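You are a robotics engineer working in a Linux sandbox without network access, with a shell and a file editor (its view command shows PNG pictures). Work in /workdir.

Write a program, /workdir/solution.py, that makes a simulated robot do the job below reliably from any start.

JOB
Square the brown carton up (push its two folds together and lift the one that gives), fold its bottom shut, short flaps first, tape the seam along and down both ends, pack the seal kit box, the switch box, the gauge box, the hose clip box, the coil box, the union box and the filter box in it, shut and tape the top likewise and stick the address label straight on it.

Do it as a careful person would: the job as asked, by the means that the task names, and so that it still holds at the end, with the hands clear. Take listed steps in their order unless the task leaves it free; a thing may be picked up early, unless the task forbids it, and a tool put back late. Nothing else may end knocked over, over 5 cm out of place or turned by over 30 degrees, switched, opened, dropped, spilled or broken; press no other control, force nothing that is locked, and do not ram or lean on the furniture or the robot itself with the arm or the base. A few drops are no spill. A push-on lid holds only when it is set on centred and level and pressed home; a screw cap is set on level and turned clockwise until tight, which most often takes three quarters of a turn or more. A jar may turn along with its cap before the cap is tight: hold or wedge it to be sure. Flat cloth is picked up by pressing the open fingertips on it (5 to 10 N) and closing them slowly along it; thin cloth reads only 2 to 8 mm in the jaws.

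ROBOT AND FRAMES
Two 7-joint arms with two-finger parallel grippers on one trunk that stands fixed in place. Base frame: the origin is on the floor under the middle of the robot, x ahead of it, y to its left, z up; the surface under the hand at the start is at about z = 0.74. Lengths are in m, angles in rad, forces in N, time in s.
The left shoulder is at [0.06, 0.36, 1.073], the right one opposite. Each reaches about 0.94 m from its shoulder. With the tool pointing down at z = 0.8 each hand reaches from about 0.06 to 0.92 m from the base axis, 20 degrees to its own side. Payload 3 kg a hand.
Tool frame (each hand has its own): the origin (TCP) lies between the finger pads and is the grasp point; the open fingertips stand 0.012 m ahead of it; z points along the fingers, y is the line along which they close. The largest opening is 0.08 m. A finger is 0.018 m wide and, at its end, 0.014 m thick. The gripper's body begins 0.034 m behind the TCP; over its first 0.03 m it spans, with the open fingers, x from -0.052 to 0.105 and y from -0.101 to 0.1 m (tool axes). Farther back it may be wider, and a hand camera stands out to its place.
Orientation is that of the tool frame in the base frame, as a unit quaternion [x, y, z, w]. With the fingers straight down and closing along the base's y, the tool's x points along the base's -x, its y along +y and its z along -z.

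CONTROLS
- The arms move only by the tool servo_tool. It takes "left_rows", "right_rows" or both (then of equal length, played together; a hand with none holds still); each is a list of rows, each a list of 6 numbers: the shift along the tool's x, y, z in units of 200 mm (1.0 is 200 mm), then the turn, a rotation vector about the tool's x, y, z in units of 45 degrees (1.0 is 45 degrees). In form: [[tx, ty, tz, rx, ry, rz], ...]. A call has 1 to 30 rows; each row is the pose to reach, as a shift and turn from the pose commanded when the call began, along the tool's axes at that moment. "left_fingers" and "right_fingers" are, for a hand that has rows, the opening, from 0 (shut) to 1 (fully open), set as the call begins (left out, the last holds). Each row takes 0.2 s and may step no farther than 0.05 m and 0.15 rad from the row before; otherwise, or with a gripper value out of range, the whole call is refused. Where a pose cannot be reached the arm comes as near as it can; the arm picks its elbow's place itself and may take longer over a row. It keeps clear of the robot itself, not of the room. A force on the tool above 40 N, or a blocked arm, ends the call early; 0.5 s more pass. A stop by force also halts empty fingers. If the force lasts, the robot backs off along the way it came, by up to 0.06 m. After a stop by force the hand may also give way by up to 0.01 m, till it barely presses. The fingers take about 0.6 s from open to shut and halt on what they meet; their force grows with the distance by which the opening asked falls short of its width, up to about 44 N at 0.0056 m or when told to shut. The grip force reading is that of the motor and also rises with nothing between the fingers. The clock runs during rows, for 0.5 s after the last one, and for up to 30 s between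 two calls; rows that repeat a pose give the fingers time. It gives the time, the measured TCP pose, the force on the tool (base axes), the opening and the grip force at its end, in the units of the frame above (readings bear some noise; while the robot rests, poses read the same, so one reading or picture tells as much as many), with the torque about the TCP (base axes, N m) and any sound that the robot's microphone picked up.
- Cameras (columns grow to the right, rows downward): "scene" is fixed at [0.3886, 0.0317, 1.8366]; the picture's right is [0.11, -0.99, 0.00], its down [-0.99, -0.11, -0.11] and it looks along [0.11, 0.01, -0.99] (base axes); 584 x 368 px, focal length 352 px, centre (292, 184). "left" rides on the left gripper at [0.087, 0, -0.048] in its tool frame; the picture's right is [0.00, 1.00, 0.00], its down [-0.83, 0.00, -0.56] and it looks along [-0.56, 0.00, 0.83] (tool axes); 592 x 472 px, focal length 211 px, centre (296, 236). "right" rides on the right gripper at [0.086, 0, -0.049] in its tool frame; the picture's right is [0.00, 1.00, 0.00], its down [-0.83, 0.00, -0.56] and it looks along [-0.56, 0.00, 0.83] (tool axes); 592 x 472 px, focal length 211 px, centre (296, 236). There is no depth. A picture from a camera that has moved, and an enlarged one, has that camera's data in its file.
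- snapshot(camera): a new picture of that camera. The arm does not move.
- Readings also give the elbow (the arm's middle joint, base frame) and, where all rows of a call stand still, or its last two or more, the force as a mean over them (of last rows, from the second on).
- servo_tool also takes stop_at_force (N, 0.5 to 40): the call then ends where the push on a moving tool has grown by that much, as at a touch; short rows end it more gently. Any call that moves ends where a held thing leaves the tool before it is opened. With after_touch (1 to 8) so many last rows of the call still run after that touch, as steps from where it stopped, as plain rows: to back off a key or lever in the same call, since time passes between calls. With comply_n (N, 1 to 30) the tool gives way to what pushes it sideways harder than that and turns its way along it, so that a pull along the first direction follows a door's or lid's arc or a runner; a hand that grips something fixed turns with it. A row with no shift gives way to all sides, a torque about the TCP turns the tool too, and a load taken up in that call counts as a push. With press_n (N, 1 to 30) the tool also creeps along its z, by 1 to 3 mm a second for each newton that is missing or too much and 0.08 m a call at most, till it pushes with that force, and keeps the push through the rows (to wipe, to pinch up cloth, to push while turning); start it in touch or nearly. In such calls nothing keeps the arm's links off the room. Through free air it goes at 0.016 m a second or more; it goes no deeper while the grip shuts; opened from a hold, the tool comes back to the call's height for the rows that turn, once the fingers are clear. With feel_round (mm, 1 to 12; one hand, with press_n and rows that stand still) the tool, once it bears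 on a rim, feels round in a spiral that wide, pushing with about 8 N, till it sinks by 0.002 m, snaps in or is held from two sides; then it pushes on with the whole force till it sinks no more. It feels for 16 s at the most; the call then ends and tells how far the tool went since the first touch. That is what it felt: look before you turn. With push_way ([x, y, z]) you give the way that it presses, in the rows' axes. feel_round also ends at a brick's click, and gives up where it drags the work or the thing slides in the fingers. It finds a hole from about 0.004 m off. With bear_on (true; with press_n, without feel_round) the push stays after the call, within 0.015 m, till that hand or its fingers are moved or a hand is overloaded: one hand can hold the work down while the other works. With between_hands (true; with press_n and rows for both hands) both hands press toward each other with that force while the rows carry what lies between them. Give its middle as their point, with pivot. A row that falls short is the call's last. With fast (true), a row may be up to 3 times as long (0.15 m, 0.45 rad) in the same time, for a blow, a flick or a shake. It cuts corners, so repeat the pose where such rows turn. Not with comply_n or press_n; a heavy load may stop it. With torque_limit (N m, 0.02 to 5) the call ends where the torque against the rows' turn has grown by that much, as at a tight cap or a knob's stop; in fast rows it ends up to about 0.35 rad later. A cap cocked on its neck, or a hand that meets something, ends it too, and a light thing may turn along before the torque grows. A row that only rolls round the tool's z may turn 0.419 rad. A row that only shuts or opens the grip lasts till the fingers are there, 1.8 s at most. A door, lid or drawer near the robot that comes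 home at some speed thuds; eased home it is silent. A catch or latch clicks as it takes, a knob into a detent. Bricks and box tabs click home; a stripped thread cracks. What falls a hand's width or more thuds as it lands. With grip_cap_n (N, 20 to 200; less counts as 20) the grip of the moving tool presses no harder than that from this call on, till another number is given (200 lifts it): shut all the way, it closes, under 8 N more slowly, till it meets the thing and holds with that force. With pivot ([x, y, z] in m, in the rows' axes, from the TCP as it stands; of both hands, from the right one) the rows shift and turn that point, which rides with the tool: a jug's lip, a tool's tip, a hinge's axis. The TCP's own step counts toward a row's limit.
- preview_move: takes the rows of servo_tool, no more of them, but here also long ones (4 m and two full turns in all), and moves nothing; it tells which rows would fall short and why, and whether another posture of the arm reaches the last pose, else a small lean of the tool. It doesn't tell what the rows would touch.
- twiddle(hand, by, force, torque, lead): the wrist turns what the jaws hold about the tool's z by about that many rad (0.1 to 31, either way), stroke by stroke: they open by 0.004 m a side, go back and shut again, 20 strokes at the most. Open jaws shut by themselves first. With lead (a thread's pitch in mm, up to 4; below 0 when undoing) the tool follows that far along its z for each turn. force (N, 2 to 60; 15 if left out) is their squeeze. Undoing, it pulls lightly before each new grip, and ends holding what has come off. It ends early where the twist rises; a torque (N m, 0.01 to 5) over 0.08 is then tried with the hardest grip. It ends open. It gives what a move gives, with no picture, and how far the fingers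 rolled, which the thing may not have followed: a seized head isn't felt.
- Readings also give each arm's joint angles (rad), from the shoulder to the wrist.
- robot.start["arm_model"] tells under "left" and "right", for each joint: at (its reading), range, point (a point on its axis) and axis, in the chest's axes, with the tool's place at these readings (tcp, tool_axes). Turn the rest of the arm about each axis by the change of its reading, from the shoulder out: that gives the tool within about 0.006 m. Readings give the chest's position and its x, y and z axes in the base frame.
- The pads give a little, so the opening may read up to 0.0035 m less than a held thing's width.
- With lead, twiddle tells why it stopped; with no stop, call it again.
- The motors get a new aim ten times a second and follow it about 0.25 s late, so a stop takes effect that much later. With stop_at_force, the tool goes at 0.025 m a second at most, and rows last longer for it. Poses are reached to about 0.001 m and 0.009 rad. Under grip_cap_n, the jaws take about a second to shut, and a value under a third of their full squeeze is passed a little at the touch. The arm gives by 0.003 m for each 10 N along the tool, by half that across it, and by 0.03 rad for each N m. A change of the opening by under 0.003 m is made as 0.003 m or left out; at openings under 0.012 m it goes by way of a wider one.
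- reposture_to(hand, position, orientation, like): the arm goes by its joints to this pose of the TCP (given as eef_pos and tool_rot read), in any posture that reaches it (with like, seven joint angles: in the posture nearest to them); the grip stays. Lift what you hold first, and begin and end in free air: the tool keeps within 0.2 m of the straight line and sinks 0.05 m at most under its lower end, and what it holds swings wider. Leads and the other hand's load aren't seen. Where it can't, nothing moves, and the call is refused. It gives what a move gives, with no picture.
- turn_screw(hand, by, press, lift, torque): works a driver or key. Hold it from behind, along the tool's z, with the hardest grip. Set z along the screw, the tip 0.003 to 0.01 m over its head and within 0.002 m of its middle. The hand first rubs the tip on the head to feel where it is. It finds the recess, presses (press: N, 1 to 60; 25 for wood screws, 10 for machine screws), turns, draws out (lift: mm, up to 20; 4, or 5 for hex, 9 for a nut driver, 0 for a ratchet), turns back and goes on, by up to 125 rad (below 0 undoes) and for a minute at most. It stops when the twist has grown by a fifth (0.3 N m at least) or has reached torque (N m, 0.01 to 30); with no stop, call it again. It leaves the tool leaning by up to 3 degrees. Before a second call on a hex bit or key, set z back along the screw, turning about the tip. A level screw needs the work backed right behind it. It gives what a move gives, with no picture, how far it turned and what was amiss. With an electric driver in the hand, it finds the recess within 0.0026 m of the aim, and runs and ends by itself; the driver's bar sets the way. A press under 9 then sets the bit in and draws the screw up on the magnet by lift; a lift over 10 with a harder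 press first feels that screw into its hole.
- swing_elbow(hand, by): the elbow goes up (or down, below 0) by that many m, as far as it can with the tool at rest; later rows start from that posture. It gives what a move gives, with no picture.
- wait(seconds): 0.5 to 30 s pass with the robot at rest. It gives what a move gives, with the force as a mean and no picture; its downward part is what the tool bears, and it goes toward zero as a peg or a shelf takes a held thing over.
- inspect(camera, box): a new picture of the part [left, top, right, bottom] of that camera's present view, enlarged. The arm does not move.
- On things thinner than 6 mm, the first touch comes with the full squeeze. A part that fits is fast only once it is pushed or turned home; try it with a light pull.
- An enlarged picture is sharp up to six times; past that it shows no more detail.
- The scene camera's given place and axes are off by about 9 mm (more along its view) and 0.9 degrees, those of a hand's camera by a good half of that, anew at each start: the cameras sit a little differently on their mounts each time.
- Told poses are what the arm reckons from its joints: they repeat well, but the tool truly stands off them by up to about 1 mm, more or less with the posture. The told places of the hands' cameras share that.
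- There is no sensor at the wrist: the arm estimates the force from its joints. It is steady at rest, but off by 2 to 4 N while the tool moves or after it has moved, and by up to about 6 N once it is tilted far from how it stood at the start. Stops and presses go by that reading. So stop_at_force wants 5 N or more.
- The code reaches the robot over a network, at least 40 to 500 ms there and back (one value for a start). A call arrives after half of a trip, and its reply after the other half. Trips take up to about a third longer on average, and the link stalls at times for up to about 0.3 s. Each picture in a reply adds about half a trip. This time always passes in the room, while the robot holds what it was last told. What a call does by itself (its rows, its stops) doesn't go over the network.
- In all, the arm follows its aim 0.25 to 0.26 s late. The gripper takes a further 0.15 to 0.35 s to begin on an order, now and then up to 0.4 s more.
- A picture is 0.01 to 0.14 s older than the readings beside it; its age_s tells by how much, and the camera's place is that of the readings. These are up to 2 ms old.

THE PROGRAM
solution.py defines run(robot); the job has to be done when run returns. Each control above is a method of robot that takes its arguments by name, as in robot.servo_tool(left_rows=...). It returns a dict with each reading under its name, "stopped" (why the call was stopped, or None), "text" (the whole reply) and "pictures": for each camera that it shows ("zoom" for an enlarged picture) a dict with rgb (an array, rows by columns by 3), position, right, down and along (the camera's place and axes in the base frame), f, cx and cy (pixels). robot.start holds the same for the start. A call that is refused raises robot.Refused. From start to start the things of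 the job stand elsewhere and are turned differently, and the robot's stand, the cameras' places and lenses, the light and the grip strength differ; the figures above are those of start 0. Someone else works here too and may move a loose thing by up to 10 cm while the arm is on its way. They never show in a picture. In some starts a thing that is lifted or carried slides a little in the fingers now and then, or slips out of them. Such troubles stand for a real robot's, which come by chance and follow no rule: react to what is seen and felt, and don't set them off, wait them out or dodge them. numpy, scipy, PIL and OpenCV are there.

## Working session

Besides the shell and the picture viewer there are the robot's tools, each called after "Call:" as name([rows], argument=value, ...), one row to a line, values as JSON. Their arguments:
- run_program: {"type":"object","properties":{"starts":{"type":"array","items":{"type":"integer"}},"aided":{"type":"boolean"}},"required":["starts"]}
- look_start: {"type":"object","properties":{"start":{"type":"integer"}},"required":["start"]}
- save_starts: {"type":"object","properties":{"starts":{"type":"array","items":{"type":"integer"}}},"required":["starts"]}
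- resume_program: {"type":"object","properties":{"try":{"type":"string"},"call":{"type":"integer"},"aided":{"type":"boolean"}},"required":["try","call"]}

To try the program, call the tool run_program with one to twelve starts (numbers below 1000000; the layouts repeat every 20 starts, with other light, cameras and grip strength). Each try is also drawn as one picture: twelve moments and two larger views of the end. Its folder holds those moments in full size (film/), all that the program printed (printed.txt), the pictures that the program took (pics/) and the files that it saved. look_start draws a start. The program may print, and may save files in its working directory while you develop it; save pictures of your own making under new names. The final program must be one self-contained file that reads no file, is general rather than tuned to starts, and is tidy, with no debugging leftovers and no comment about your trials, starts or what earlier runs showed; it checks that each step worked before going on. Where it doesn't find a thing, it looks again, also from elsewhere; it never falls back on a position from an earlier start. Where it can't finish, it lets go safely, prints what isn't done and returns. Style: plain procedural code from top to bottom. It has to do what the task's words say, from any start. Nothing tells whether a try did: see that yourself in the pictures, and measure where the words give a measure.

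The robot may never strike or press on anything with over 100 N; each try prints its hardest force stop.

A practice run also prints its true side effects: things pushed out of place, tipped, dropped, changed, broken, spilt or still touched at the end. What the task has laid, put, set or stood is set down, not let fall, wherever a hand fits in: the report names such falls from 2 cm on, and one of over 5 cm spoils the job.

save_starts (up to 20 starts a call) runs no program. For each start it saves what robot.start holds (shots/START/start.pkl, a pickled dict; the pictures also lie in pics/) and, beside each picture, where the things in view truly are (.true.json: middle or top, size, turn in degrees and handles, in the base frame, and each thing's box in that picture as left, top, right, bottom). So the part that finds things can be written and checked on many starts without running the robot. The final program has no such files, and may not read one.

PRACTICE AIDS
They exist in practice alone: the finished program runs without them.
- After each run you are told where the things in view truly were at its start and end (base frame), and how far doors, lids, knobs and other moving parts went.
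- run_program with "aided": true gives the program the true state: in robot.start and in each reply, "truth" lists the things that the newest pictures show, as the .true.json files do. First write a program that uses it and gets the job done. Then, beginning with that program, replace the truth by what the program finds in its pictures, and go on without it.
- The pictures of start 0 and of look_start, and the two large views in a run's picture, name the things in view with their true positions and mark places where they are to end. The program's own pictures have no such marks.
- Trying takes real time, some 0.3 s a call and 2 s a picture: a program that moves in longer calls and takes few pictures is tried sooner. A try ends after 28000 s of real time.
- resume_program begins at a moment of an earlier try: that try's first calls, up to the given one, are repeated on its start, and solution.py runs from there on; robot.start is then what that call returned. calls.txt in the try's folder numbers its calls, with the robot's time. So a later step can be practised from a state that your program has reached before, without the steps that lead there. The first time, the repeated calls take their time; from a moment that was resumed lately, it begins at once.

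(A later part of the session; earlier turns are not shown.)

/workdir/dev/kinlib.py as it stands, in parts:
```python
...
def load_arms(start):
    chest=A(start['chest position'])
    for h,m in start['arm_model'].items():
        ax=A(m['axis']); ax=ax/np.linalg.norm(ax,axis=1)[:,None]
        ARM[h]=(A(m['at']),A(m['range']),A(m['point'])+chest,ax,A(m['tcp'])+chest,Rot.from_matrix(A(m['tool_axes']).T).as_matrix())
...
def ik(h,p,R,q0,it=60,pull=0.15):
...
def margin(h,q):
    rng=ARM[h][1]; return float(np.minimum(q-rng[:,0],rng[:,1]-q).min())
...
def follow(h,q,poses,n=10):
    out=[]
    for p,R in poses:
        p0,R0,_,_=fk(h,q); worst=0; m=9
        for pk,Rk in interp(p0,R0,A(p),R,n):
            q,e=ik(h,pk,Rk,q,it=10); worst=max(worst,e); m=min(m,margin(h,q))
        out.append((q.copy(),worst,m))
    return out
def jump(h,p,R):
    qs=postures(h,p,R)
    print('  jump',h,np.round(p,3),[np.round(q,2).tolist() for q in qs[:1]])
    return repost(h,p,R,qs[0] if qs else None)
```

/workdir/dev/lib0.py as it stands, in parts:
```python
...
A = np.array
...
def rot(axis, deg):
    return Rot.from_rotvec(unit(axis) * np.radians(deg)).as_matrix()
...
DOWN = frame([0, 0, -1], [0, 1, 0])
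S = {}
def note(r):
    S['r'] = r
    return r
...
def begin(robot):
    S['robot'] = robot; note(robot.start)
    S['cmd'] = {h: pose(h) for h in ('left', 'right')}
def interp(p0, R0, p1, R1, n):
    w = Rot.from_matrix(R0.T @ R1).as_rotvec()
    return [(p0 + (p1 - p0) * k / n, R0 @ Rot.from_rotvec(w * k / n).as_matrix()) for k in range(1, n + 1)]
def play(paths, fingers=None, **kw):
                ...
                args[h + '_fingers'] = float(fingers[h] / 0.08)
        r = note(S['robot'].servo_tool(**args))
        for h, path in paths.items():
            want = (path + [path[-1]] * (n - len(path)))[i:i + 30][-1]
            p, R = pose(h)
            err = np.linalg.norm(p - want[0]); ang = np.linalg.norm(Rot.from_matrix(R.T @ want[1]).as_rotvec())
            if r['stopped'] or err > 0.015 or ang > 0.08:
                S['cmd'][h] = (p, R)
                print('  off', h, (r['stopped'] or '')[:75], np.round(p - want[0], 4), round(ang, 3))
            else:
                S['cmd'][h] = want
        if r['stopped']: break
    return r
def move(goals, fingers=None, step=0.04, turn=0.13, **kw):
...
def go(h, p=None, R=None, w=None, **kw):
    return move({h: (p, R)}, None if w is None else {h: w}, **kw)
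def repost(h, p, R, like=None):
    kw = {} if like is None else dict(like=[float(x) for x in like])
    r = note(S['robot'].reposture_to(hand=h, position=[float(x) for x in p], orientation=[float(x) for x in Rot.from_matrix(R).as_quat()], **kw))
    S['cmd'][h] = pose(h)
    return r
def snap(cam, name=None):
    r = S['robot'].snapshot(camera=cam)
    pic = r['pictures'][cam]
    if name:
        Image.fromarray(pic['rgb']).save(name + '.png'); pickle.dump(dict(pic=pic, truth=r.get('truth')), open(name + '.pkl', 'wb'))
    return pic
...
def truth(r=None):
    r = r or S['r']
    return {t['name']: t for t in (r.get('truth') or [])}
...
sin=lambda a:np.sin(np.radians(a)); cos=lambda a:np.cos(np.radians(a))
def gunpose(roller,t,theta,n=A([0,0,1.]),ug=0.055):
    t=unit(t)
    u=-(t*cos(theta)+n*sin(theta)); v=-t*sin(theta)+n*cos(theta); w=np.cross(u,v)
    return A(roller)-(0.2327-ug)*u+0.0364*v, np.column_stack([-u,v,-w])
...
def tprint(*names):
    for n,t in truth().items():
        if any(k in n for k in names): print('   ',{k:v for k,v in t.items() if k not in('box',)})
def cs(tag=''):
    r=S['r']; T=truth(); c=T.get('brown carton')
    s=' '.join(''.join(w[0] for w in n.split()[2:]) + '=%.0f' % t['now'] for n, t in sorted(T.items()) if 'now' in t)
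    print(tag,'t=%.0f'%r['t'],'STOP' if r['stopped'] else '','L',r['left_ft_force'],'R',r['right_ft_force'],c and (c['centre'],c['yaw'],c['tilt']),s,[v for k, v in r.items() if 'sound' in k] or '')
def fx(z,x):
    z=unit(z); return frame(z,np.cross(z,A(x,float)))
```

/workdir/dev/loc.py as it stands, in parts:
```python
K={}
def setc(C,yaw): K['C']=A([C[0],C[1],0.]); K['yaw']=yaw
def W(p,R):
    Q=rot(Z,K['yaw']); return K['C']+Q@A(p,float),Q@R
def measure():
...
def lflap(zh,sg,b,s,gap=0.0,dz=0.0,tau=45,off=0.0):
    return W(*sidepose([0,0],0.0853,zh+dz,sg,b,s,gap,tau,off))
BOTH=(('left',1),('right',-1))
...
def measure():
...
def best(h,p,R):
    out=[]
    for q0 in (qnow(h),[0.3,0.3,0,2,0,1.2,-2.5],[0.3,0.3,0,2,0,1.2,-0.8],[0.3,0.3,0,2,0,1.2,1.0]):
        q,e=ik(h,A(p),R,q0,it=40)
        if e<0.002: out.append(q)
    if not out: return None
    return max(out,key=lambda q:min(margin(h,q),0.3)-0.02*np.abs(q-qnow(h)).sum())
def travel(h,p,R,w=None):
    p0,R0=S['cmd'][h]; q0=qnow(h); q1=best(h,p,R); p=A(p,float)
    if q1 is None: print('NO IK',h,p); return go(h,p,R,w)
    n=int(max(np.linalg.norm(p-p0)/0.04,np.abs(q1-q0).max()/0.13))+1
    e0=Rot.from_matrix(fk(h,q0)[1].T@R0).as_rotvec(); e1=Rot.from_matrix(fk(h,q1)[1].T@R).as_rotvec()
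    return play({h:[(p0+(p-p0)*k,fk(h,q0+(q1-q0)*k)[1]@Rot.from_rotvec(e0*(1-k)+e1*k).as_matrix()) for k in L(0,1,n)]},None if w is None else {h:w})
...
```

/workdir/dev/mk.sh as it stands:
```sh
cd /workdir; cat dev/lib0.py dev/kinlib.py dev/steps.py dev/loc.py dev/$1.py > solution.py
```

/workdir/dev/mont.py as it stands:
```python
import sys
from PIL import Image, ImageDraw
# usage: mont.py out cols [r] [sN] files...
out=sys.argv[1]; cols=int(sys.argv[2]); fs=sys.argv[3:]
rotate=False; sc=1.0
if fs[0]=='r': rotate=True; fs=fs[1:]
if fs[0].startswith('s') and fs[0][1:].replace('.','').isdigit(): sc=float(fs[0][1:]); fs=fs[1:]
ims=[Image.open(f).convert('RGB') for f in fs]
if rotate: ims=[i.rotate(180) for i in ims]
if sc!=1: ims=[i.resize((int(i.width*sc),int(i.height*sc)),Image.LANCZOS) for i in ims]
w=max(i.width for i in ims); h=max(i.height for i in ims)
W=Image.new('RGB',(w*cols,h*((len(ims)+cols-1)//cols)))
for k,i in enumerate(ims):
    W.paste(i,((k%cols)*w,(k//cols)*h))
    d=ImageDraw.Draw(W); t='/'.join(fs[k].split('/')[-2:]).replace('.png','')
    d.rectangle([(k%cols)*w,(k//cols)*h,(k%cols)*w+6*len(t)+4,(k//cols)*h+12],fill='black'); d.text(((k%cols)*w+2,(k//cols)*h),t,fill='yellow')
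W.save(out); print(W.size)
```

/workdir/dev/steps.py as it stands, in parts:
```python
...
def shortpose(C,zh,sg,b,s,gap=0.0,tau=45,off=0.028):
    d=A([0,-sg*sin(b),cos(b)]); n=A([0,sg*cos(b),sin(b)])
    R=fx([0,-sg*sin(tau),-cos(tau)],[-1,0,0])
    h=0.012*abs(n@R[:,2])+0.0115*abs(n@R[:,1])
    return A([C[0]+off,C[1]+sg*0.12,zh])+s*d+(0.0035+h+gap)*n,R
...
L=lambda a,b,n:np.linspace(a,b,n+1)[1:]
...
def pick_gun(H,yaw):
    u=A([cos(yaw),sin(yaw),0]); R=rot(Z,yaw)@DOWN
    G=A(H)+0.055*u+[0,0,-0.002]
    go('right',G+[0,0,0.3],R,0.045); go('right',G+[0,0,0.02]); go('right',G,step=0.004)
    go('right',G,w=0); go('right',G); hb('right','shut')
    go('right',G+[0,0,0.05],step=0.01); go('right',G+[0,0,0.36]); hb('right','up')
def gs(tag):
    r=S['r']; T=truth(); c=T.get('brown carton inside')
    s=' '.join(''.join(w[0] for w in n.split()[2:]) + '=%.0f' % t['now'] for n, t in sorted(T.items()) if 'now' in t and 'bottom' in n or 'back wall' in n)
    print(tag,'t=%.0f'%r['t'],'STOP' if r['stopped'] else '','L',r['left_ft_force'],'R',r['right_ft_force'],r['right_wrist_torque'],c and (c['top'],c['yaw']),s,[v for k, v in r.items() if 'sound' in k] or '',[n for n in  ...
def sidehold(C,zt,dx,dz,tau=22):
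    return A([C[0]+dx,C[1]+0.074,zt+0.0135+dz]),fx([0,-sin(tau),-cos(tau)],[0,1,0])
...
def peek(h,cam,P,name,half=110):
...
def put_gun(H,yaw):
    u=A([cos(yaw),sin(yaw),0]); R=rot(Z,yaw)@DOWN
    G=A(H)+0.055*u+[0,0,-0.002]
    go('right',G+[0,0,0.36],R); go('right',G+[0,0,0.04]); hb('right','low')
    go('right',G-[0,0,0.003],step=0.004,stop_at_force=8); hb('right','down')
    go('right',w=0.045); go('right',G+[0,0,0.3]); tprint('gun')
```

```bash
cd /workdir; for r in 027 028 029; do echo $r; cat runs/${r}_start15/printed.txt | cut -c1-170 | tail -12; done; ls runs/029_start15
```

```text
027
10 t=212  L [-0.2, 7.6, -1.6] R [-0.9, -7.1, -1.7] ([0.554, -0.206, 0.879], -3.0, 90) bbf=9 btf=1 bw=90 fbf=9 ftf=0 lbf=75 lw=90 rbf=75 rw=90 
20 t=213  L [-1.0, 26.8, -2.2] R [-1.0, -25.3, -1.5] ([0.557, -0.207, 0.881], -3.0, 90) bbf=10 btf=1 bw=90 fbf=10 ftf=0 lbf=75 lw=90 rbf=75 rw=90 
  off left stopped in row 5 (left hand): the force on the tool passed its limit at 42  [0.0091 0.0259 0.0014] 0.022
  off right stopped in row 5 (left hand): the force on the tool passed its limit at 42  [ 0.005  -0.0252  0.0037] 0.03
30 t=215 STOP L [0.0, 10.2, -1.9] R [-0.7, -9.8, -1.7] ([0.559, -0.208, 0.881], -4.0, 91) bbf=9 btf=1 bw=90 fbf=9 ftf=0 lbf=75 lw=90 rbf=75 rw=90 
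 t=215 STOP L [0.0, 10.2, -1.9] R [-0.7, -9.8, -1.7] ([0.559, -0.208, 0.881], -4.0, 91) bbf=9 btf=1 bw=90 fbf=9 ftf=0 lbf=75 lw=90 rbf=75 rw=90 
  off left stopped in row 2 (right hand): the force on the tool passed its limit at 42 [0.0149 0.0476 0.0098] 0.033
  off right stopped in row 2 (right hand): the force on the tool passed its limit at 42 [ 0.0069 -0.057   0.0174] 0.047
60 t=217 STOP L [0.6, 13.5, -0.8] R [-1.7, -9.1, -1.7] ([0.561, -0.212, 0.877], -3.0, 90) bbf=10 btf=-1 bw=90 fbf=10 ftf=0 lbf=76 ltf=-0 lw=90 
  off left stopped in row 3 (left hand): the force on the tool passed its limit at 52  [ 0.0103 -0.0187 -0.0086] 0.024
  off right stopped in row 3 (left hand): the force on the tool passed its limit at 52  [ 0.0097 -0.017  -0.0014] 0.065
10 t=218 STOP L [-1.8, 19.5, 1.6] R [0.2, -19.9, -2.0] ([0.564, -0.226, 0.878], -1.0, 91) bbf=10 btf=-3 bw=90 fbf=10 ftf=1 lbf=76 ltf=-0 lw=90 
028
  jump left [ 0.558 -0.14   1.07 ] [[0.99, 0.33, -0.31, 1.77, 0.81, 0.79, 1.78]]
A mid t=213  L [-0.3, 3.3, -1.8] R [-1.2, 0.7, -0.1] ([0.555, -0.207, 0.876], 0.0, 90) bbf=0 btf=1 bw=92 fbf=0 ftf=1 lbf=75 lw=88 rbf=74 rw=88 
A down t=216  L [-2.6, 2.1, 17.4] R [-1.0, 0.4, 0.2] ([0.555, -0.203, 0.876], 0.0, 90) bbf=1 btf=3 bw=92 fbf=0 ftf=1 lbf=88 lw=88 rbf=87 rw=88 
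20 t=222  L [-2.8, 4.9, 15.1] R [0.2, -4.3, -1.5] ([0.556, -0.194, 0.879], 0.0, 91) bbf=8 btf=8 bw=92 fbf=7 ftf=1 lbf=89 lw=88 rbf=88 rw=88 
45 t=224  L [-0.4, 5.7, 9.0] R [-1.2, -6.8, 7.9] ([0.557, -0.182, 0.876], 0.0, 91) bbf=15 btf=16 bw=92 fbf=22 ftf=0 lbf=90 lw=88 rbf=89 rw=88 
70 t=225  L [-0.1, 4.0, 9.4] R [0.3, -2.4, 9.2] ([0.557, -0.183, 0.876], 0.0, 91) bbf=14 btf=15 bw=92 fbf=43 ftf=1 lbf=89 lw=88 rbf=89 rw=88 
91 t=227  L [1.2, 5.8, 9.3] R [-6.4, -1.2, 31.4] ([0.557, -0.185, 0.876], 0.0, 91) bbf=12 btf=14 bw=92 fbf=58 ftf=2 lbf=89 lw=88 rbf=89 rw=88 
029
70 t=221  L [0.8, 3.1, -1.4] R [0.1, -1.4, -2.0] ([0.467, -0.12, 0.876], -91.0, 90) bbf=0 bw=90 fbf=-2 lbf=70 ltf=-0 lw=90 rbf=70 rw=90 
40 t=224  L [0.4, 2.4, -3.2] R [-0.8, 0.8, -1.2] ([0.467, -0.12, 0.876], -91.0, 90) bbf=0 bw=90 fbf=-2 lbf=68 ltf=-0 lw=90 rbf=67 rw=90 
122 t=228  L [1.9, 1.5, 13.3] R [-1.8, 0.2, 15.5] ([0.468, -0.12, 0.876], -91.0, 90) bbf=0 bw=90 fbf=-2 lbf=113 ltf=-0 lw=90 rbf=114 rw=90 
held 4 t=350  L [0.5, 4.3, 12.3] R [-1.2, -1.5, 13.8] ([0.468, -0.12, 0.876], -90.0, 90) bbf=0 bw=90 fbf=-2 lbf=115 ltf=-0 lw=90 rbf=115 rw=90 
95 t=354  L [1.0, 1.7, -1.7] R [-0.9, 0.7, -0.6] ([0.467, -0.12, 0.876], -90.0, 90) bbf=0 bw=90 fbf=-2 lbf=95 ltf=-0 lw=90 rbf=94 rw=90 
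70 t=357  L [0.7, 1.5, -2.5] R [-1.0, 0.2, -1.5] ([0.467, -0.119, 0.876], -90.0, 90) bbf=0 bw=90 fbf=-2 lbf=70 ltf=-0 lw=90 rbf=69 rw=90 
40 t=360  L [0.0, 3.0, -2.3] R [-0.7, 1.5, -3.2] ([0.467, -0.119, 0.876], -90.0, 90) bbf=0 bw=90 fbf=-2 lbf=68 ltf=-0 lw=90 rbf=67 rw=90 
122 t=364  L [0.3, 1.2, 13.2] R [-2.3, 2.5, 16.9] ([0.469, -0.119, 0.876], -90.0, 90) bbf=0 bw=91 fbf=-2 lbf=114 ltf=-0 lw=89 rbf=113 rw=89 
held 8 t=608  L [0.0, 4.7, 10.8] R [-1.9, -1.9, 14.4] ([0.469, -0.12, 0.876], -90.0, 90) bbf=0 bw=91 fbf=-2 lbf=116 ltf=-0 lw=89 rbf=115 rw=89 
95 t=612  L [0.7, 0.5, -1.3] R [-1.0, 2.2, -2.8] ([0.468, -0.12, 0.876], -90.0, 90) bbf=0 bw=91 fbf=-2 lbf=94 ltf=-0 lw=89 rbf=93 rw=89 
70 t=615  L [0.5, 1.2, -1.3] R [0.4, 1.5, -2.7] ([0.468, -0.119, 0.876], -90.0, 90) bbf=0 bw=91 fbf=-2 lbf=70 ltf=-0 lw=89 rbf=70 rw=89 
40 t=618  L [1.2, 3.0, -1.5] R [-0.6, 1.5, -1.3] ([0.468, -0.119, 0.876], -90.0, 90) bbf=0 bw=91 fbf=-2 lbf=69 ltf=-0 lw=89 rbf=68 rw=89 
calls.txt
film
film.png
pics
printed.txt
solution.py
```

```bash
cd /workdir; cat > dev/p18.py <<'E'
def turn_to(h,sg,ztip,D,yaw):
    C0,y0=K['C'],K['yaw']; cands=[]
    for xs in (-1,1):
        R=fx([0,0,-1],[xs,0,0]); P=lambda dz=0:W([0,sg*0.087,ztip-0.012+dz],R)
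        setc(C0,y0); q=best(h,*P())
        if q is None: continue
        setc(D,yaw); out=follow(h,q,[P()],20)[0]
        cands.append((min(out[2],margin(h,q))-100*out[1],xs))
    xs=max(cands)[1]; print(cands); setc(C0,y0)
    R=fx([0,0,-1],[xs,0,0]); P=lambda dz=0:W([0,sg*0.087,ztip-0.012+dz],R)
    travel(h,*P(0.08),0.04); go(h,*P(),step=0.02); go(h,w=0); go(h)
    path=[]
    n=int(abs(yaw-y0)/5)+int(np.linalg.norm(A(D)-C0[:2])/0.015)+1
    for k in L(0,1,n):
        setc(C0[:2]*(1-k)+A(D)*k,y0*(1-k)+yaw*k); path.append(P())
    play({h:path}); go(h,w=0.04); go(h,*P(0.08)); cs('turned')
def shorts(zh,top,hold):
    s=lambda b:np.interp(b,[45,90,135],[0.06,0.05,0.04])
    def P(sg,b,gap=0,dz=0):
        p,R=shortpose([0,0],zh+dz,sg,b,s(b),gap); Q=rot(Z,-90); return W(Q@p,Q@R)
    F=lambda bs,gap=0,dz=0:play({h:[P(sg,b,gap,dz) for b in bs] for h,sg in BOTH})
    for h,sg in BOTH: travel(h,*P(sg,0,0.08,0.12),0)
    F([0],0.03); F([0],0.008)
    for a,b in[(-4,20),(20,45),(45,70),(70,92),(92,top)]:
        F(L(a,b,6)); cs(b)
    note(S['robot'].wait(seconds=hold)); cs('held')
    F(L(top,45,10)); cs('back'); F([45],0.03,0.1); F([0],0.08,0.14); cs('free')
def run(robot):
    begin(robot); load_arms(robot.start)
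    setc((0.528,-0.16),0); measure()
    travel('left',[0.5,0.2,1.1],DOWN)
    turn_to('right',-1,0.928,(0.55,-0.12),-90); K['yaw']=90; 
    go('right',[0.5,-0.35,1.1]); measure()
    shorts(0.839,118,15); measure()
    turn_to('left',1,0.928,(0.53,-0.14),30); measure()
E
sh dev/mk.sh p18
```

```text
(no output)
```

Call:
resume_program(try="053_start15", call=310, aided=true)

```text
start 15: the program ran to its end; ended at 729 s after 33 calls; force stops 0; side effects: none; picture: runs/054_start15/film.png
truly, at the start (base frame, m): brown carton middle [0.56, -0.115, 0.742], turned -90.0 degrees; seal kit box middle [0.443, 0.269, 0.752], turned -68.0 degrees; brown carton inside top [0.515, -0.115, 0.828], turned -90.0 degrees; switch box middle [0.666, 0.285, 0.754], turned -169.0 degrees; gauge box middle [0.53, 0.206, 0.758], turned 104.0 degrees; hose clip box middle [0.724, 0.108, 0.755], turned -52.0 degrees; coil box middle [0.743, 0.205, 0.76], turned 144.0 degrees; union box middle [0.534, 0.112, 0.753], turned -128.0 degrees; filter box middle [0.737, 0.017, 0.759], turned 18.0 degrees; address label middle [0.79, -0.4, 0.815], turned -90.0 degrees; brown carton back wall middle [0.56, -0.285, 0.752], turned to 178.0 degrees (shut 90.0, open 0.0); brown carton back bottom flap middle [0.466, -0.285, 0.752], turned to 0.0 degrees (shut 90.0, open 0.0); brown carton back top flap middle [0.654, -0.285, 0.752], turned to 0.0 degrees (shut 90.0, open 0.0); brown carton front bottom flap middle [0.466, -0.115, 0.742], turned to 0.0 degrees (shut 90.0, open 0.0); brown carton left wall middle [0.56, -0.08, 0.749], turned to 2.0 degrees (shut 90.0, open 0.0); brown carton left bottom flap middle [0.47, -0.08, 0.749], turned to 0.0 degrees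 (shut 90.0, open 0.0)
truly, at the end (base frame, m): brown carton middle [0.463, -0.123, 0.792], turned 90.0 degrees; seal kit box middle [0.577, -0.03, 0.759], turned 0.0 degrees; switch box middle [0.586, -0.025, 0.785], turned 178.0 degrees; gauge box middle [0.497, -0.033, 0.765], turned 12.0 degrees; union box middle [0.584, -0.118, 0.796], turned -180.0 degrees; filter box middle [0.514, -0.118, 0.792], turned -179.0 degrees; address label middle [0.79, -0.4, 0.815], turned -90.0 degrees; brown carton front top flap middle [0.463, -0.123, 0.886], turned to 0.1 degrees (shut 90.0, open 0.0); brown carton right top flap middle [0.551, -0.037, 0.857], turned to 65.8 degrees (shut 90.0, open 0.0); brown carton back top flap middle [0.636, -0.116, 0.886], turned to 0.4 degrees (shut 90.0, open 0.0); brown carton left top flap middle [0.549, -0.202, 0.858], turned to 64.8 degrees (shut 90.0, open 0.0); brown carton right wall middle [0.549, 0.003, 0.792], turned to 87.8 degrees (shut 90.0, open 0.0); brown carton back wall middle [0.636, -0.116, 0.792], turned to 92.2 degrees (shut 90.0, open 0.0); brown carton right bottom flap middle [0.551, -0.04, 0.745], turned to 89.8 degrees (shut 90.0, open 0.0); brown carton front bottom flap middle [0.506, -0.123, 0.742], turned to 90.0 degrees (shut 90.0, open 0.0); brown carton left wall middle [0.551, -0.241, 0.792], turned to 87.8 degrees (shut 90.0, open 0.0)
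truly, parts that move: brown carton back wall turns from 90 (shut) to 0 (open) degrees: 178 at the start, 92.2 to 178 on the way, 92.2 at the end; brown carton back bottom flap turns from 90 (shut) to 0 (open) degrees: 0 at the start, 0 to 90 on the way, 90 at the end; brown carton back top flap turns from 90 (shut) to 0 (open) degrees: 0 at the start, 0 to 2.2 on the way, 0.4 at the end; brown carton front bottom flap turns from 90 (shut) to 0 (open) degrees: 0 at the start, 0 to 90.1 on the way, 90 at the end; brown carton left wall turns from 90 (shut) to 0 (open) degrees: 2 at the start, 2 to 87.8 on the way, 87.8 at the end; brown carton left bottom flap turns from 90 (shut) to 0 (open) degrees: 0 at the start, 0 to 89.9 on the way, 89.8 at the end; brown carton front top flap turns from 90 (shut) to 0 (open) degrees: 1 at the start, -0.2 to 1 on the way, 0.1 at the end; brown carton right top flap turns from 90 (shut) to 0 (open) degrees: 0 at the start, 0 to 109.7 on the way, 65.8 at the end
   carton [ 0.528 -0.161  0.792] -1.0 {'back wall': [-0.0025, 0.087, 0.792], 'right wall': [-0.122, 0.0009, 0.792], 'left wall': [0.122, -0.0009, 0.792], 'front wall': [0.0025, -0.087, 0.792]}
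[(np.float64(-0.8821992517365688), -1), (np.float64(0.5374318648528754), 1)]
turned t=676  L [-0.7, 2.0, -1.1] R [-0.4, 0.1, -2.6] ([0.462, -0.122, 0.792], 90.0, 90) btf=0 bw=92 fbf=90 ftf=0 lbf=90 ltf=0 lw=88 rtf=0 rw=88 
   carton [ 0.5485 -0.118   0.792 ] 90.0 {'left wall': [-0.122, -0.0005, 0.792], 'right wall': [0.122, 0.0005, 0.792], 'back wall': [0.004, -0.0865, 0.792], 'front wall': [-0.004, 0.0865, 0.792]}
20 t=689  L [1.7, 5.7, -3.4] R [-0.1, -8.0, -3.5] ([0.463, -0.122, 0.794], 90.0, 90) btf=0 ftf=0 lbf=90 ltf=19 lw=88 rtf=20 rw=88 
45 t=690  L [1.1, 6.2, -1.4] R [-2.5, -5.9, 0.9] ([0.463, -0.123, 0.792], 90.0, 90) btf=0 bw=92 ftf=0 ltf=43 lw=88 rtf=43 rw=88 
70 t=692  L [1.8, 7.3, 0.4] R [-4.0, -5.6, 2.6] ([0.463, -0.123, 0.792], 90.0, 90) btf=0 bw=92 ftf=0 ltf=66 lw=88 rtf=66 rw=88 
92 t=694  L [1.3, 6.5, 1.8] R [-1.7, -4.8, 3.2] ([0.463, -0.123, 0.792], 90.0, 90) btf=0 bw=92 ltf=88 lw=88 rbf=90 rtf=89 rw=88 
118 t=696  L [0.2, 0.7, 13.7] R [-3.4, 0.4, 17.9] ([0.463, -0.123, 0.792], 90.0, 90) btf=0 lbf=90 ltf=108 lw=88 rbf=90 rtf=109 rw=88 
held t=711  L [1.2, 1.9, 12.9] R [-2.5, -0.1, 16.6] ([0.463, -0.123, 0.792], 90.0, 90) btf=0 lbf=90 ltf=108 lw=88 rbf=90 rtf=110 rw=88 
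back t=714  L [2.1, 1.7, -2.3] R [1.0, 0.2, -1.2] ([0.463, -0.123, 0.792], 90.0, 90) btf=0 bw=92 ftf=0 ltf=65 lw=88 rtf=66 rw=88 
free t=716  L [-0.8, 1.0, -0.9] R [-0.8, -0.3, -0.8] ([0.463, -0.123, 0.792], 90.0, 90) btf=0 ftf=0 ltf=65 lw=88 rbf=90 rtf=66 rw=88 
   carton [ 0.55  -0.119  0.792] 90.0 {'right wall': [0.122, 0.001, 0.792], 'left wall': [-0.122, -0.001, 0.792], 'front wall': [-0.004, 0.087, 0.792]}
[(np.float64(-17.905774355272207), -1), (np.float64(1.0210244502881605), 1)]
  off left  [0.0061 0.0082 0.0597] 0.074
  off left  [-0.0176 -0.0448  0.0539] 1.099
turned t=729  L [0.5, 1.8, -1.6] R [0.5, 0.0, -1.4] ([0.463, -0.123, 0.792], 90.0, 90) btf=0 bw=92 ftf=0 ltf=65 rbf=90 rtf=66 rw=88 
   carton [ 0.5495 -0.1195  0.792 ] 90.0 {'right wall': [0.1225, 0.0005, 0.792], 'back wall': [0.0035, -0.0865, 0.792], 'front wall': [-0.0035, 0.0865, 0.792]}
```

```bash
cd /workdir; tail -14 runs/054_start15/calls.txt | cut -c1-200; ls runs/054_start15 runs/054_start15/pics | head -40
```

```text
330 695.7 s servo_tool
331 711.3 s wait
332 713.9 s servo_tool
333 715.0 s servo_tool
334 716.3 s servo_tool
335 716.4 s snapshot
336 721.5 s servo_tool
337 722.5 s servo_tool
338 723.6 s servo_tool
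339 724.4 s servo_tool
340 725.2 s servo_tool
341 726.4 s servo_tool
342 728.9 s servo_tool
343 729.0 s snapshot
runs/054_start15:
calls.txt
film
film.png
pics
printed.txt
solution.py

runs/054_start15/pics:
362_scene.json
362_scene.png
363_scene.json
363_scene.png
373_scene.json
373_scene.png
388_scene.json
388_scene.png
396_scene.json
396_scene.png
```

View /workdir/runs/054_start15/film.png

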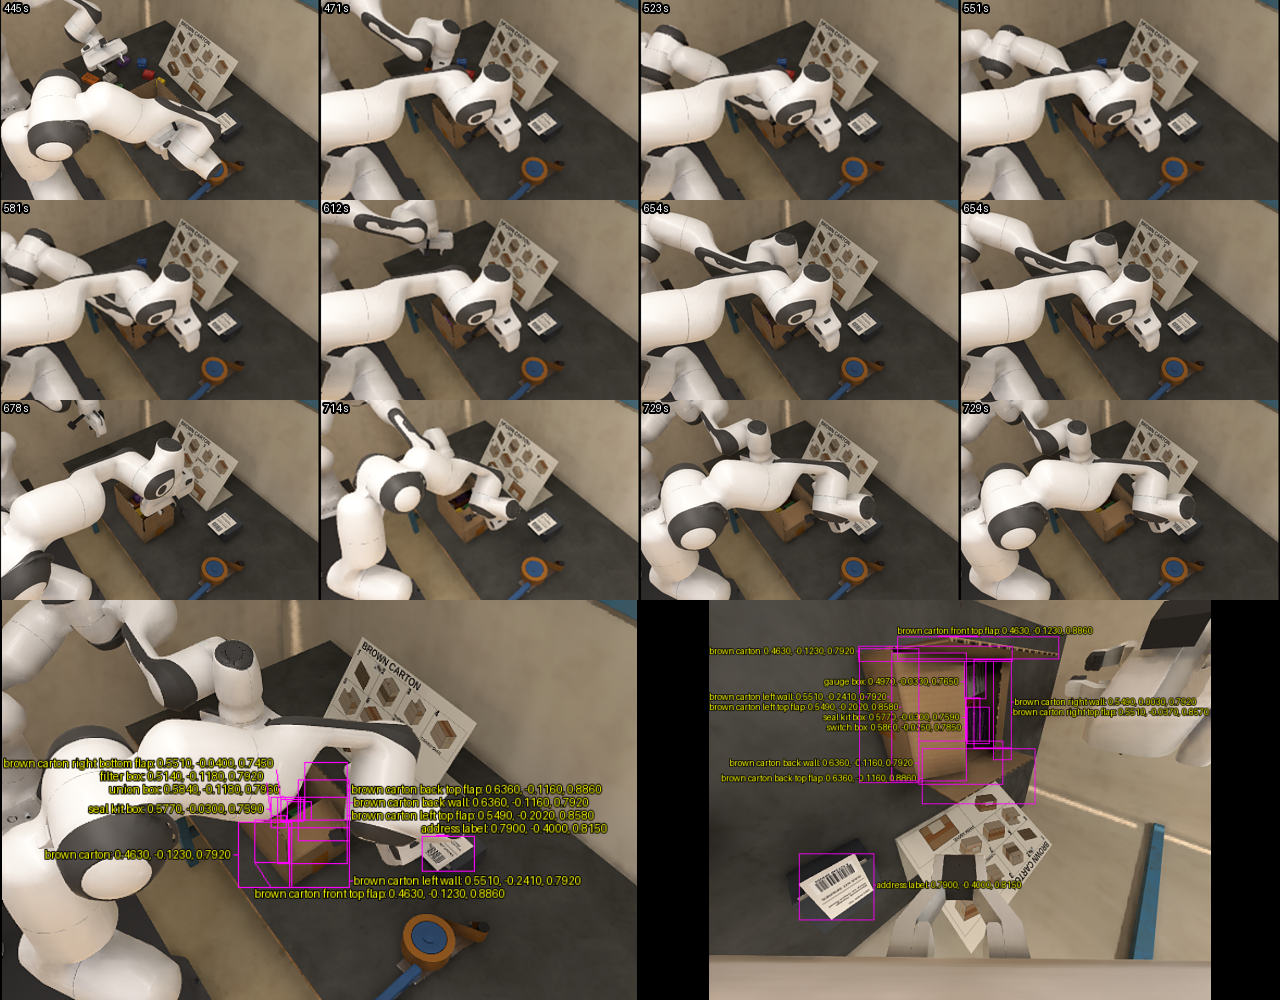

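```bash
cd /workdir; python3 - <<'E'
import re
s=open('dev/lib0.py').read()
s=s.replace("print('  off', h, (r['stopped'] or '')[:75], np.round(p - want[0], 4), round(ang, 3))","print('  off', h, (r['stopped'] or '')[:75], np.round(p - want[0], 4), round(ang, 3), r[h+'_joint angles'], '' if r['stopped'] else r['text'][:300])")
open('dev/lib0.py','w').write(s)
p=open('dev/p18.py').read(); q=open('dev/p17.py').read()
open('dev/loc.py','a').write('\n'+q[:q.index('def run')]+p[:p.index('def run')]+'''
def park(h):
    sg=1 if h=='left' else -1
    p=A([0.45,sg*0.42,1.12]); q,e=ik(h,p,DOWN,[0.3,0,0,2,0,1.2,0.3]); repost(h,p,DOWN,q)
''')
E
cat > dev/p19.py <<'E'
def cs(tag=''):
    r=S['r']; T=truth(); c=T.get('brown carton')
    s=' '.join(''.join(w[0] for w in n.split()[2:]) + '=%.0f' % t['now'] for n, t in sorted(T.items()) if 'now' in t and 'top' in n)
    print(tag,'t=%.0f'%r['t'],'STOP' if r['stopped'] else '','L',r['left_ft_force'],'R',r['right_ft_force'],c and (c['centre'],c['yaw'],c['tilt']),s)
def top_longs(zh):
    tau=27
    Ah=lambda dz,back=0:W(A([0,-0.006,zh+0.0137+dz])+back*A([0,sin(tau),cos(tau)]),fx([0,-sin(tau),-cos(tau)],[0,-1,0]))
    def B(b,s,tb=80,gap=0,dz=0):
        d=A([0,sin(b),cos(b)]); n=A([0,-cos(b),sin(b)]); R=fx([0,sin(tb),-cos(tb)],[0,cos(tb),sin(tb)])
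        h=0.012*abs(n@R[:,2])+0.008*abs(n@R[:,0])
        return W(A([0.05,-0.0853,zh+dz])+s*d+(0.0035+h+gap)*n,R)
    s=lambda b:np.interp(b,[0,20,40,60],[0.07,0.065,0.052,0.04])
    travel('left',*Ah(0.13),0.08); go('left',*Ah(0.045),step=0.015); cs('A mid'); go('left',*Ah(-0.004),step=0.005); cs('A down')
    jump('right',*B(0,0.07,80,0.08,0.1)); go('right',*B(0,0.07,80,0.05),w=0.08); snap('right','f0'); go('right',*B(0,0.07,80,0.008)); cs('B near')
    for a,b in[(-4,10),(10,20),(20,35),(35,50)]:
        r=play({'right':[B(x,s(x)) for x in L(a,b,4)]}); cs(b)
        if r['stopped']: return
    snap('right','f1'); snap('left','f2')
    go('left',*Ah(0.01),step=0.005); cs('A up'); go('left',*Ah(0.03,0.02),step=0.01); go('left',*Ah(0.13,0.03)); cs('A out')
    play({'right':[B(x,np.interp(x,[50,70],[s(50),0.05]),np.interp(x,[50,85],[80,45])) for x in L(50,88,8)]}); cs('B 88')
    sl=lambda b:np.interp(b,[45,90],[0.062,0.05])
    travel('left',*lflap(zh,1,0,0.062,0.06,0.1),0); go('left',*lflap(zh,1,0,0.062,0.03)); go('left',*lflap(zh,1,0,0.062,0.008))
    for a,b in[(-4,20),(20,45),(45,70),(70,92)]:
        r=play({'left':[lflap(zh,1,x,sl(x)) for x in L(a,b,6)]}); cs(b)
        if r['stopped']: return
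    note(S['robot'].wait(seconds=10)); cs('held')
    play({'left':[lflap(zh,1,x,sl(x)) for x in L(92,30,8)],'right':[B(x,0.05,45) for x in L(88,30,8)]}); cs('back')
    move({'left':lflap(zh,1,0,0.062,0.06,0.1),'right':B(0,0.05,45,0.06,0.1)}); cs('free')
def run(robot):
    begin(robot); load_arms(robot.start)
    setc((0.55,-0.119),90); park('right'); park('left')
    turn_to('left',1,0.928,(0.53,-0.14),30); measure()
    top_longs(0.8425); measure()
E
sh dev/mk.sh p19
```

```text
(no output)
```

Call:
resume_program(try="054_start15", call=335, aided=true)

```text
start 15: the program crashed; ended at 764 s after 29 calls; force stops 0; side effects: spares carton back top is still touched; picture: runs/055_start15/film.png
truly, at the start (base frame, m): brown carton middle [0.56, -0.115, 0.742], turned -90.0 degrees; seal kit box middle [0.443, 0.269, 0.752], turned -68.0 degrees; brown carton inside top [0.515, -0.115, 0.828], turned -90.0 degrees; switch box middle [0.666, 0.285, 0.754], turned -169.0 degrees; gauge box middle [0.53, 0.206, 0.758], turned 104.0 degrees; hose clip box middle [0.724, 0.108, 0.755], turned -52.0 degrees; coil box middle [0.743, 0.205, 0.76], turned 144.0 degrees; union box middle [0.534, 0.112, 0.753], turned -128.0 degrees; filter box middle [0.737, 0.017, 0.759], turned 18.0 degrees; address label middle [0.79, -0.4, 0.815], turned -90.0 degrees; brown carton back wall middle [0.56, -0.285, 0.752], turned to 178.0 degrees (shut 90.0, open 0.0); brown carton back bottom flap middle [0.466, -0.285, 0.752], turned to 0.0 degrees (shut 90.0, open 0.0); brown carton back top flap middle [0.654, -0.285, 0.752], turned to 0.0 degrees (shut 90.0, open 0.0); brown carton front bottom flap middle [0.466, -0.115, 0.742], turned to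 0.0 degrees (shut 90.0, open 0.0); brown carton left wall middle [0.56, -0.08, 0.749], turned to 2.0 degrees (shut 90.0, open 0.0); brown carton left bottom flap middle [0.47, -0.08, 0.749], turned to 0.0 degrees (shut 90.0, open 0.0)
truly, at the end (base frame, m): brown carton middle [0.477, -0.064, 0.792], turned 31.0 degrees; gauge box middle [0.572, -0.047, 0.765], turned -47.0 degrees; hose clip box middle [0.506, -0.103, 0.758], turned 122.0 degrees; filter box middle [0.508, -0.105, 0.792], turned 122.0 degrees; address label middle [0.79, -0.4, 0.815], turned -90.0 degrees; brown carton back top flap middle [0.551, -0.172, 0.848], turned to 83.6 degrees (shut 90.0, open 0.0); brown carton right top flap middle [0.593, -0.097, 0.839], turned to 89.6 degrees (shut 90.0, open 0.0); brown carton back wall middle [0.573, -0.209, 0.792], turned to 92.2 degrees (shut 90.0, open 0.0); brown carton right wall middle [0.629, -0.073, 0.792], turned to 87.8 degrees (shut 90.0, open 0.0); brown carton left top flap middle [0.457, -0.176, 0.84], turned to 89.1 degrees (shut 90.0, open 0.0); brown carton front top flap middle [0.478, -0.064, 0.886], turned to 0.3 degrees (shut 90.0, open 0.0); brown carton front bottom flap middle [0.5, -0.101, 0.742], turned to 90.0 degrees (shut 90.0, open 0.0); brown carton left bottom flap middle [0.457, -0.176, 0.745], turned to 89.7 degrees (shut 90.0, open 0.0); brown carton left wall middle [0.421, -0.2, 0.792], turned to 87.8 degrees (shut 90.0, open 0.0); leaflet middle [0.919, -0.06, 0.873], turned -90.0 degrees; label feeder middle [0.816, -0.4, 0.777], turned -90.0 degrees
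truly, parts that move: brown carton back wall turns from 90 (shut) to 0 (open) degrees: 178 at the start, 92.2 to 178 on the way, 92.2 at the end; brown carton back bottom flap turns from 90 (shut) to 0 (open) degrees: 0 at the start, 0 to 90 on the way, 90 at the end; brown carton back top flap turns from 90 (shut) to 0 (open) degrees: 0 at the start, 0 to 83.6 on the way, 83.6 at the end; brown carton front bottom flap turns from 90 (shut) to 0 (open) degrees: 0 at the start, 0 to 90.1 on the way, 90 at the end; brown carton left wall turns from 90 (shut) to 0 (open) degrees: 2 at the start, 2 to 87.8 on the way, 87.8 at the end; brown carton left bottom flap turns from 90 (shut) to 0 (open) degrees: 0 at the start, 0 to 89.8 on the way, 89.7 at the end; brown carton front top flap turns from 90 (shut) to 0 (open) degrees: 0.4 at the start, -0.2 to 0.4 on the way, 0.3 at the end; brown carton right top flap turns from 90 (shut) to 0 (open) degrees: 0 at the start, 0 to 109.7 on the way, 89.6 at the end
right [ 0.663 -0.27   1.012] [[-0.16, 0.8, -0.01, 1.31, 1.01, 2.05, 0.82]]
B near t=750  L [1.1, 0.0, 1.2] R [-0.4, -2.3, -2.2] ([0.48, -0.066, 0.792], 31.0, 90) btf=0 ftf=0 ltf=92 rtf=92
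10 t=751  L [0.2, 1.2, 1.8] R [1.7, -5.2, -3.2] ([0.479, -0.066, 0.792], 31.0, 90) btf=8 ftf=0 ltf=92 rtf=92
20 t=753  L [-0.9, 2.8, 1.7] R [3.6, -7.8, 0.6] ([0.478, -0.065, 0.792], 31.0, 90) btf=15 ftf=0 ltf=92 rtf=92
35 t=754  L [-0.3, 2.1, 1.4] R [1.9, -6.0, 8.3] ([0.478, -0.065, 0.792], 31.0, 90) btf=29 ftf=0 ltf=92 rtf=92
50 t=756  L [-0.3, 1.8, 1.6] R [2.7, -3.5, 8.1] ([0.478, -0.065, 0.792], 31.0, 90) btf=44 ftf=0 ltf=91 rtf=92
A up t=757  L [1.0, 1.2, -1.4] R [1.9, -3.8, 8.2] ([0.478, -0.065, 0.792], 31.0, 90) btf=44 ftf=0 ltf=85 rtf=89
A out t=760  L [0.4, 1.6, -0.2] R [2.7, -3.6, 6.4] ([0.478, -0.065, 0.792], 31.0, 90) btf=45 ftf=0 ltf=85 rtf=89
B 88 t=763  L [0.0, 2.2, -0.8] R [0.9, -4.0, 5.8] ([0.477, -0.064, 0.792], 31.0, 90) btf=83 ftf=0 ltf=89 rtf=90
  off left  [ 0.055  -0.0976  0.0071] 2.987 [-0.077, 0.44, 0.922, 2.011, -0.489, 0.436, -3.054] t: 764.1
left_eef_pos: [0.5195, -0.134, 1.014]
left_tool_rot: [0.846, -0.479, 0.201, 0.117]
left_ft_force: [0.0, 2.2, -0.9]
left_wrist_torque: [-0.07, -0.01, 0.03]
left_gripper_width: 0.0
left_grasp_force: 30.2
left_joint angles: [-0.077, 0.44, 0.922, 2.011, -0.489, 0.436, -3.054]
left_elbow: [0.244
Traceback (most recent call last):
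  File "solution.py", line 646, in run
    top_longs(0.8425); measure()
    ~~~~~~~~~^^^^^^^^
  File "solution.py", line 635, in top_longs
    travel('left',*lflap(zh,1,0,0.062,0.06,0.1),0); go('left',*lflap(zh,1,0,0.062,0.03)); go('left',*lflap(zh,1,0,0.062,0.008))
    ~~~~~~^^^^^^^^^^^^^^^^^^^^^^^^^^^^^^^^^^^^^^^^
  File "solution.py", line 476, in travel
    return play({h:[(p0+(p-p0)*k,fk(h,q0+(q1-q0)*k)[1]@Rot.from_rotvec(e0*(1-k)+e1*k).as_matrix()) for k in L(0,1,n)]},None if w is None else {h:w})
  File "solution.py", line 49, in play
    r = note(S['robot'].servo_tool(**args))
             ~~~~~~~~~~~~~~~~~~~~~^^^^^^^^
Refused: row 1 steps farther than a row can; nothing moved
```

```bash
cd /workdir; head -8 runs/055_start15/printed.txt | cut -c1-200; tail -8 runs/055_start15/calls.txt; python3 dev/mont.py tmp/m.png 3 runs/055_start15/f0.png runs/055_start15/f1.png runs/055_start15/f2.png
```

```text
[(np.float64(-17.905774355272207), -1), (np.float64(1.0210245596981218), 1)]
turned t=735  L [0.9, 2.4, -1.6] R [0.1, -0.4, -1.4] ([0.48, -0.066, 0.792], 31.0, 90) btf=0 ftf=0 ltf=65 rtf=66
   carton [ 0.5265 -0.1395  0.792 ] 31.0 {'right wall': [0.1218, -0.0002, 0.792], 'left wall': [-0.1218, 0.0002, 0.792], 'front wall': [-0.002, 0.087, 0.792]}
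A mid t=742  L [-0.8, 1.1, -0.3] R [0.2, 0.2, -0.8] ([0.48, -0.066, 0.792], 31.0, 90) btf=0 ftf=0 ltf=65 rtf=66
A down t=745  L [-0.8, 0.7, 2.0] R [0.1, 0.2, -1.0] ([0.48, -0.066, 0.792], 31.0, 90) btf=0 ftf=0 ltf=91 rtf=91
  jump right [ 0.663 -0.27   1.012] [[-0.16, 0.8, -0.01, 1.31, 1.01, 2.05, 0.82]]
B near t=750  L [1.1, 0.0, 1.2] R [-0.4, -2.3, -2.2] ([0.48, -0.066, 0.792], 31.0, 90) btf=0 ftf=0 ltf=92 rtf=92
10 t=751  L [0.2, 1.2, 1.8] R [1.7, -5.2, -3.2] ([0.479, -0.066, 0.792], 31.0, 90) btf=8 ftf=0 ltf=92 rtf=92
356 755.5 s servo_tool
357 755.6 s snapshot
358 755.9 s snapshot
359 757.2 s servo_tool
360 758.6 s servo_tool
361 760.5 s servo_tool
362 762.7 s servo_tool
363 764.1 s servo_tool
(1776, 472)
```

View /workdir/tmp/m.png

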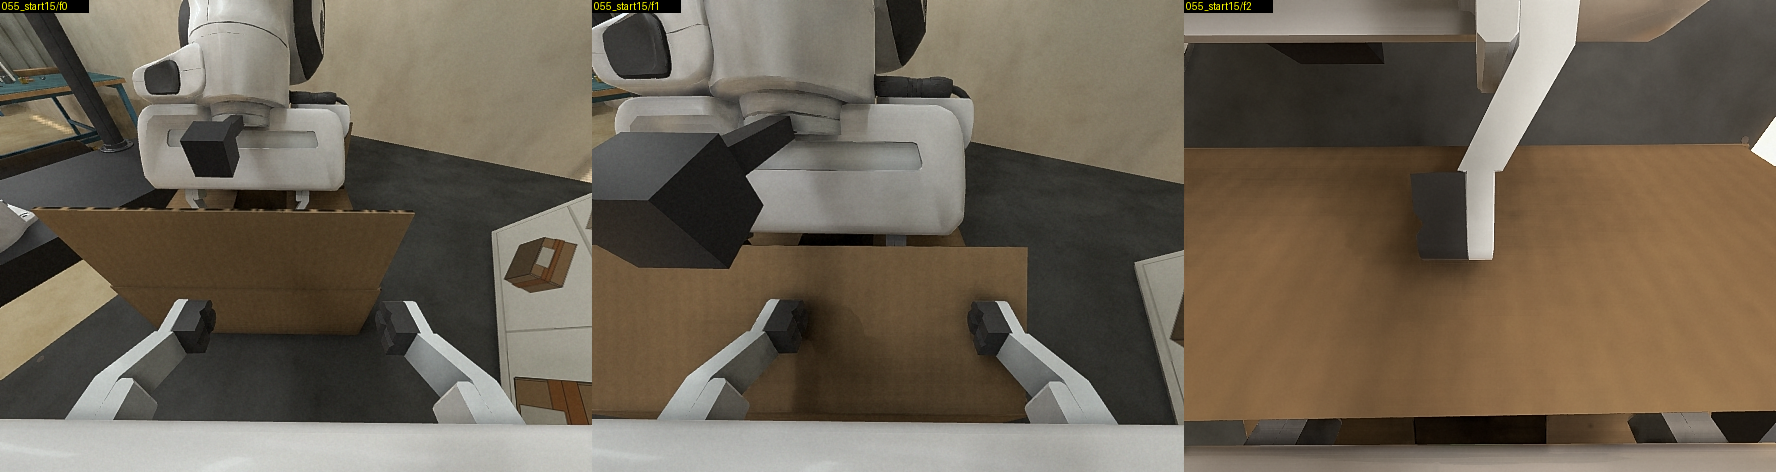

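```bash
cd /workdir
cat > dev/p20.py <<'E'
exec('')
def cs(tag=''):
    r=S['r']; T=truth(); c=T.get('brown carton')
    s=' '.join(''.join(w[0] for w in n.split()[2:]) + '=%.0f' % t['now'] for n, t in sorted(T.items()) if 'now' in t and 'top' in n)
    print(tag,'t=%.0f'%r['t'],'STOP' if r['stopped'] else '','L',r['left_ft_force'],'R',r['right_ft_force'],r['right_wrist_torque'],c and (c['centre'],c['yaw'],c['tilt']),s)
gs=cs
def FP(zh,sg,b,s,tb=50,gap=0,dz=0):
    d=A([0,-sg*sin(b),cos(b)]); n=A([0,sg*cos(b),sin(b)]); R=fx([0,-sg*sin(tb),-cos(tb)],[0,-sg*cos(tb),sin(tb)])
    h=0.012*abs(n@R[:,2])+0.008*abs(n@R[:,0])
    return W(A([-0.05*sg,sg*0.0853,zh+dz])+s*d+(0.0035+h+gap)*n,R)
def tape(zt):
    r=0.0115; E=0.1235+r
    G=lambda x,z,th:W(*gunpose([x,0,z],[-1,0,0],th))
    hold=lambda dz:W([-0.07,0,zt+0.012+dz],DOWN)
    jump('left',*hold(0.14)); go('left',w=0.08); go('left',*hold(0.04)); go('left',*hold(-0.008),step=0.005); gs('hold')
    go('right',*G(E+0.03,zt+0.08,100)); go('right',*G(E+0.015,zt-0.055,105),step=0.02); gs('pre')
    go('right',*G(E-0.008,zt-0.055,105),step=0.004); gs('press')
    go('right',*G(E-0.008,zt-0.008,105),step=0.006); gs('up')
    go('right',*G(E-0.004,zt+r+0.006,100),step=0.004); gs('up3')
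    go('right',*G(0.114,zt+r+0.004,90),step=0.004); gs('over')
    go('right',*G(0.114,zt+r,85),step=0.002); gs('down')
    go('right',*G(0.03,zt+r,80),step=0.008); gs('top')
    go('left',*hold(0.04),step=0.01)
    sh=lambda dz:W(*sidehold([0,0],zt,0.02,dz))
    go('left',*W([-0.07,0.13,zt+0.12],DOWN)); jump('left',*W(*sidehold([0,0.06],zt,0.02,0.1))); go('left',*sh(0.02),w=0.06); go('left',*sh(-0.009),step=0.003); gs('side')
    go('right',*G(-0.04,zt+r,70),step=0.008); gs('top3')
    go('right',*G(-0.116,zt+r-0.001,45),step=0.008,turn=0.05); gs('top4')
    go('right',*G(-E-0.014,zt+r+0.002,30),step=0.005); gs('beyond')
    go('right',*G(-E-0.014,zt-0.014,12),step=0.005); gs('below')
    x=-E+0.001
    go('right',*G(x,zt-0.014,12),step=0.003); gs('in')
    go('right',*G(x,zt-0.04,12),step=0.005); gs('dn1')
    go('right',*G(x,zt-0.072,24),step=0.005); gs('dn2')
    for th in (36,44,52):
        go('right',*G(x-0.003*(th-12)/40,zt-0.072,th),turn=0.05); gs(th)
    go('right',*G(-E-0.03,zt-0.072,50),step=0.005); gs('off')
    go('right',*G(-E-0.04,zt+0.05,70),step=0.02); gs('off')
    go('left',*sh(0.06),step=0.01); gs('free')
def run(robot):
    begin(robot); load_arms(robot.start)
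    setc((0.524,-0.1375),31); zh=0.8425
    s=lambda b:np.interp(b,[45,90],[0.065,0.05])
    go('right',*FP(zh,-1,89,0.05,50))
    go('left',*FP(zh,1,0,0.065,50,0.05,0.08),w=0.08); go('left',*FP(zh,1,0,0.065,50,0.03)); go('left',*FP(zh,1,0,0.065,50,0.008))
    for a,b in[(-4,20),(20,45),(45,70),(70,92)]:
        r=play({'left':[FP(zh,1,x,s(x)) for x in L(a,b,6)]}); cs(b)
        if r['stopped']: return
    note(S['robot'].wait(seconds=10)); cs('held')
    play({h:[FP(zh,sg,x,s(x)) for x in L(90,30,8)] for h,sg in BOTH}); cs('back')
    move({h:FP(zh,sg,0,0.065,50,0.05,0.12) for h,sg in BOTH}); cs('free')
    park('left'); park('right'); measure()
    pick_gun([0.487,-0.578,0.769],5)
    tape(0.846)
    go('left',S['cmd']['left'][0]+[0,0.15,0.15]); park('left')
    go('right',S['cmd']['right'][0]+[0.15,-0.15,0.08])
    put_gun([0.487,-0.578,0.769],5)
    peek('right',W([-0.26,-0.05,0.98],DOWN)[0],W([-0.12,0,0.81],DOWN)[0],'a0',90)
    park('right')
    peek('left',W([0.22,0.1,0.98],DOWN)[0],W([0.12,0,0.81],DOWN)[0],'a1',90)
    park('left')
    peek('right',A([0.70,-0.40,1.0]),A([0.79,-0.40,0.81]),'a2',90)
    peek('right',A([0.72,-0.58,0.9]),A([0.78,-0.40,0.81]),'a3',90)
    tprint('label')
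E
sh dev/mk.sh p20
```

```text
(no output)
```

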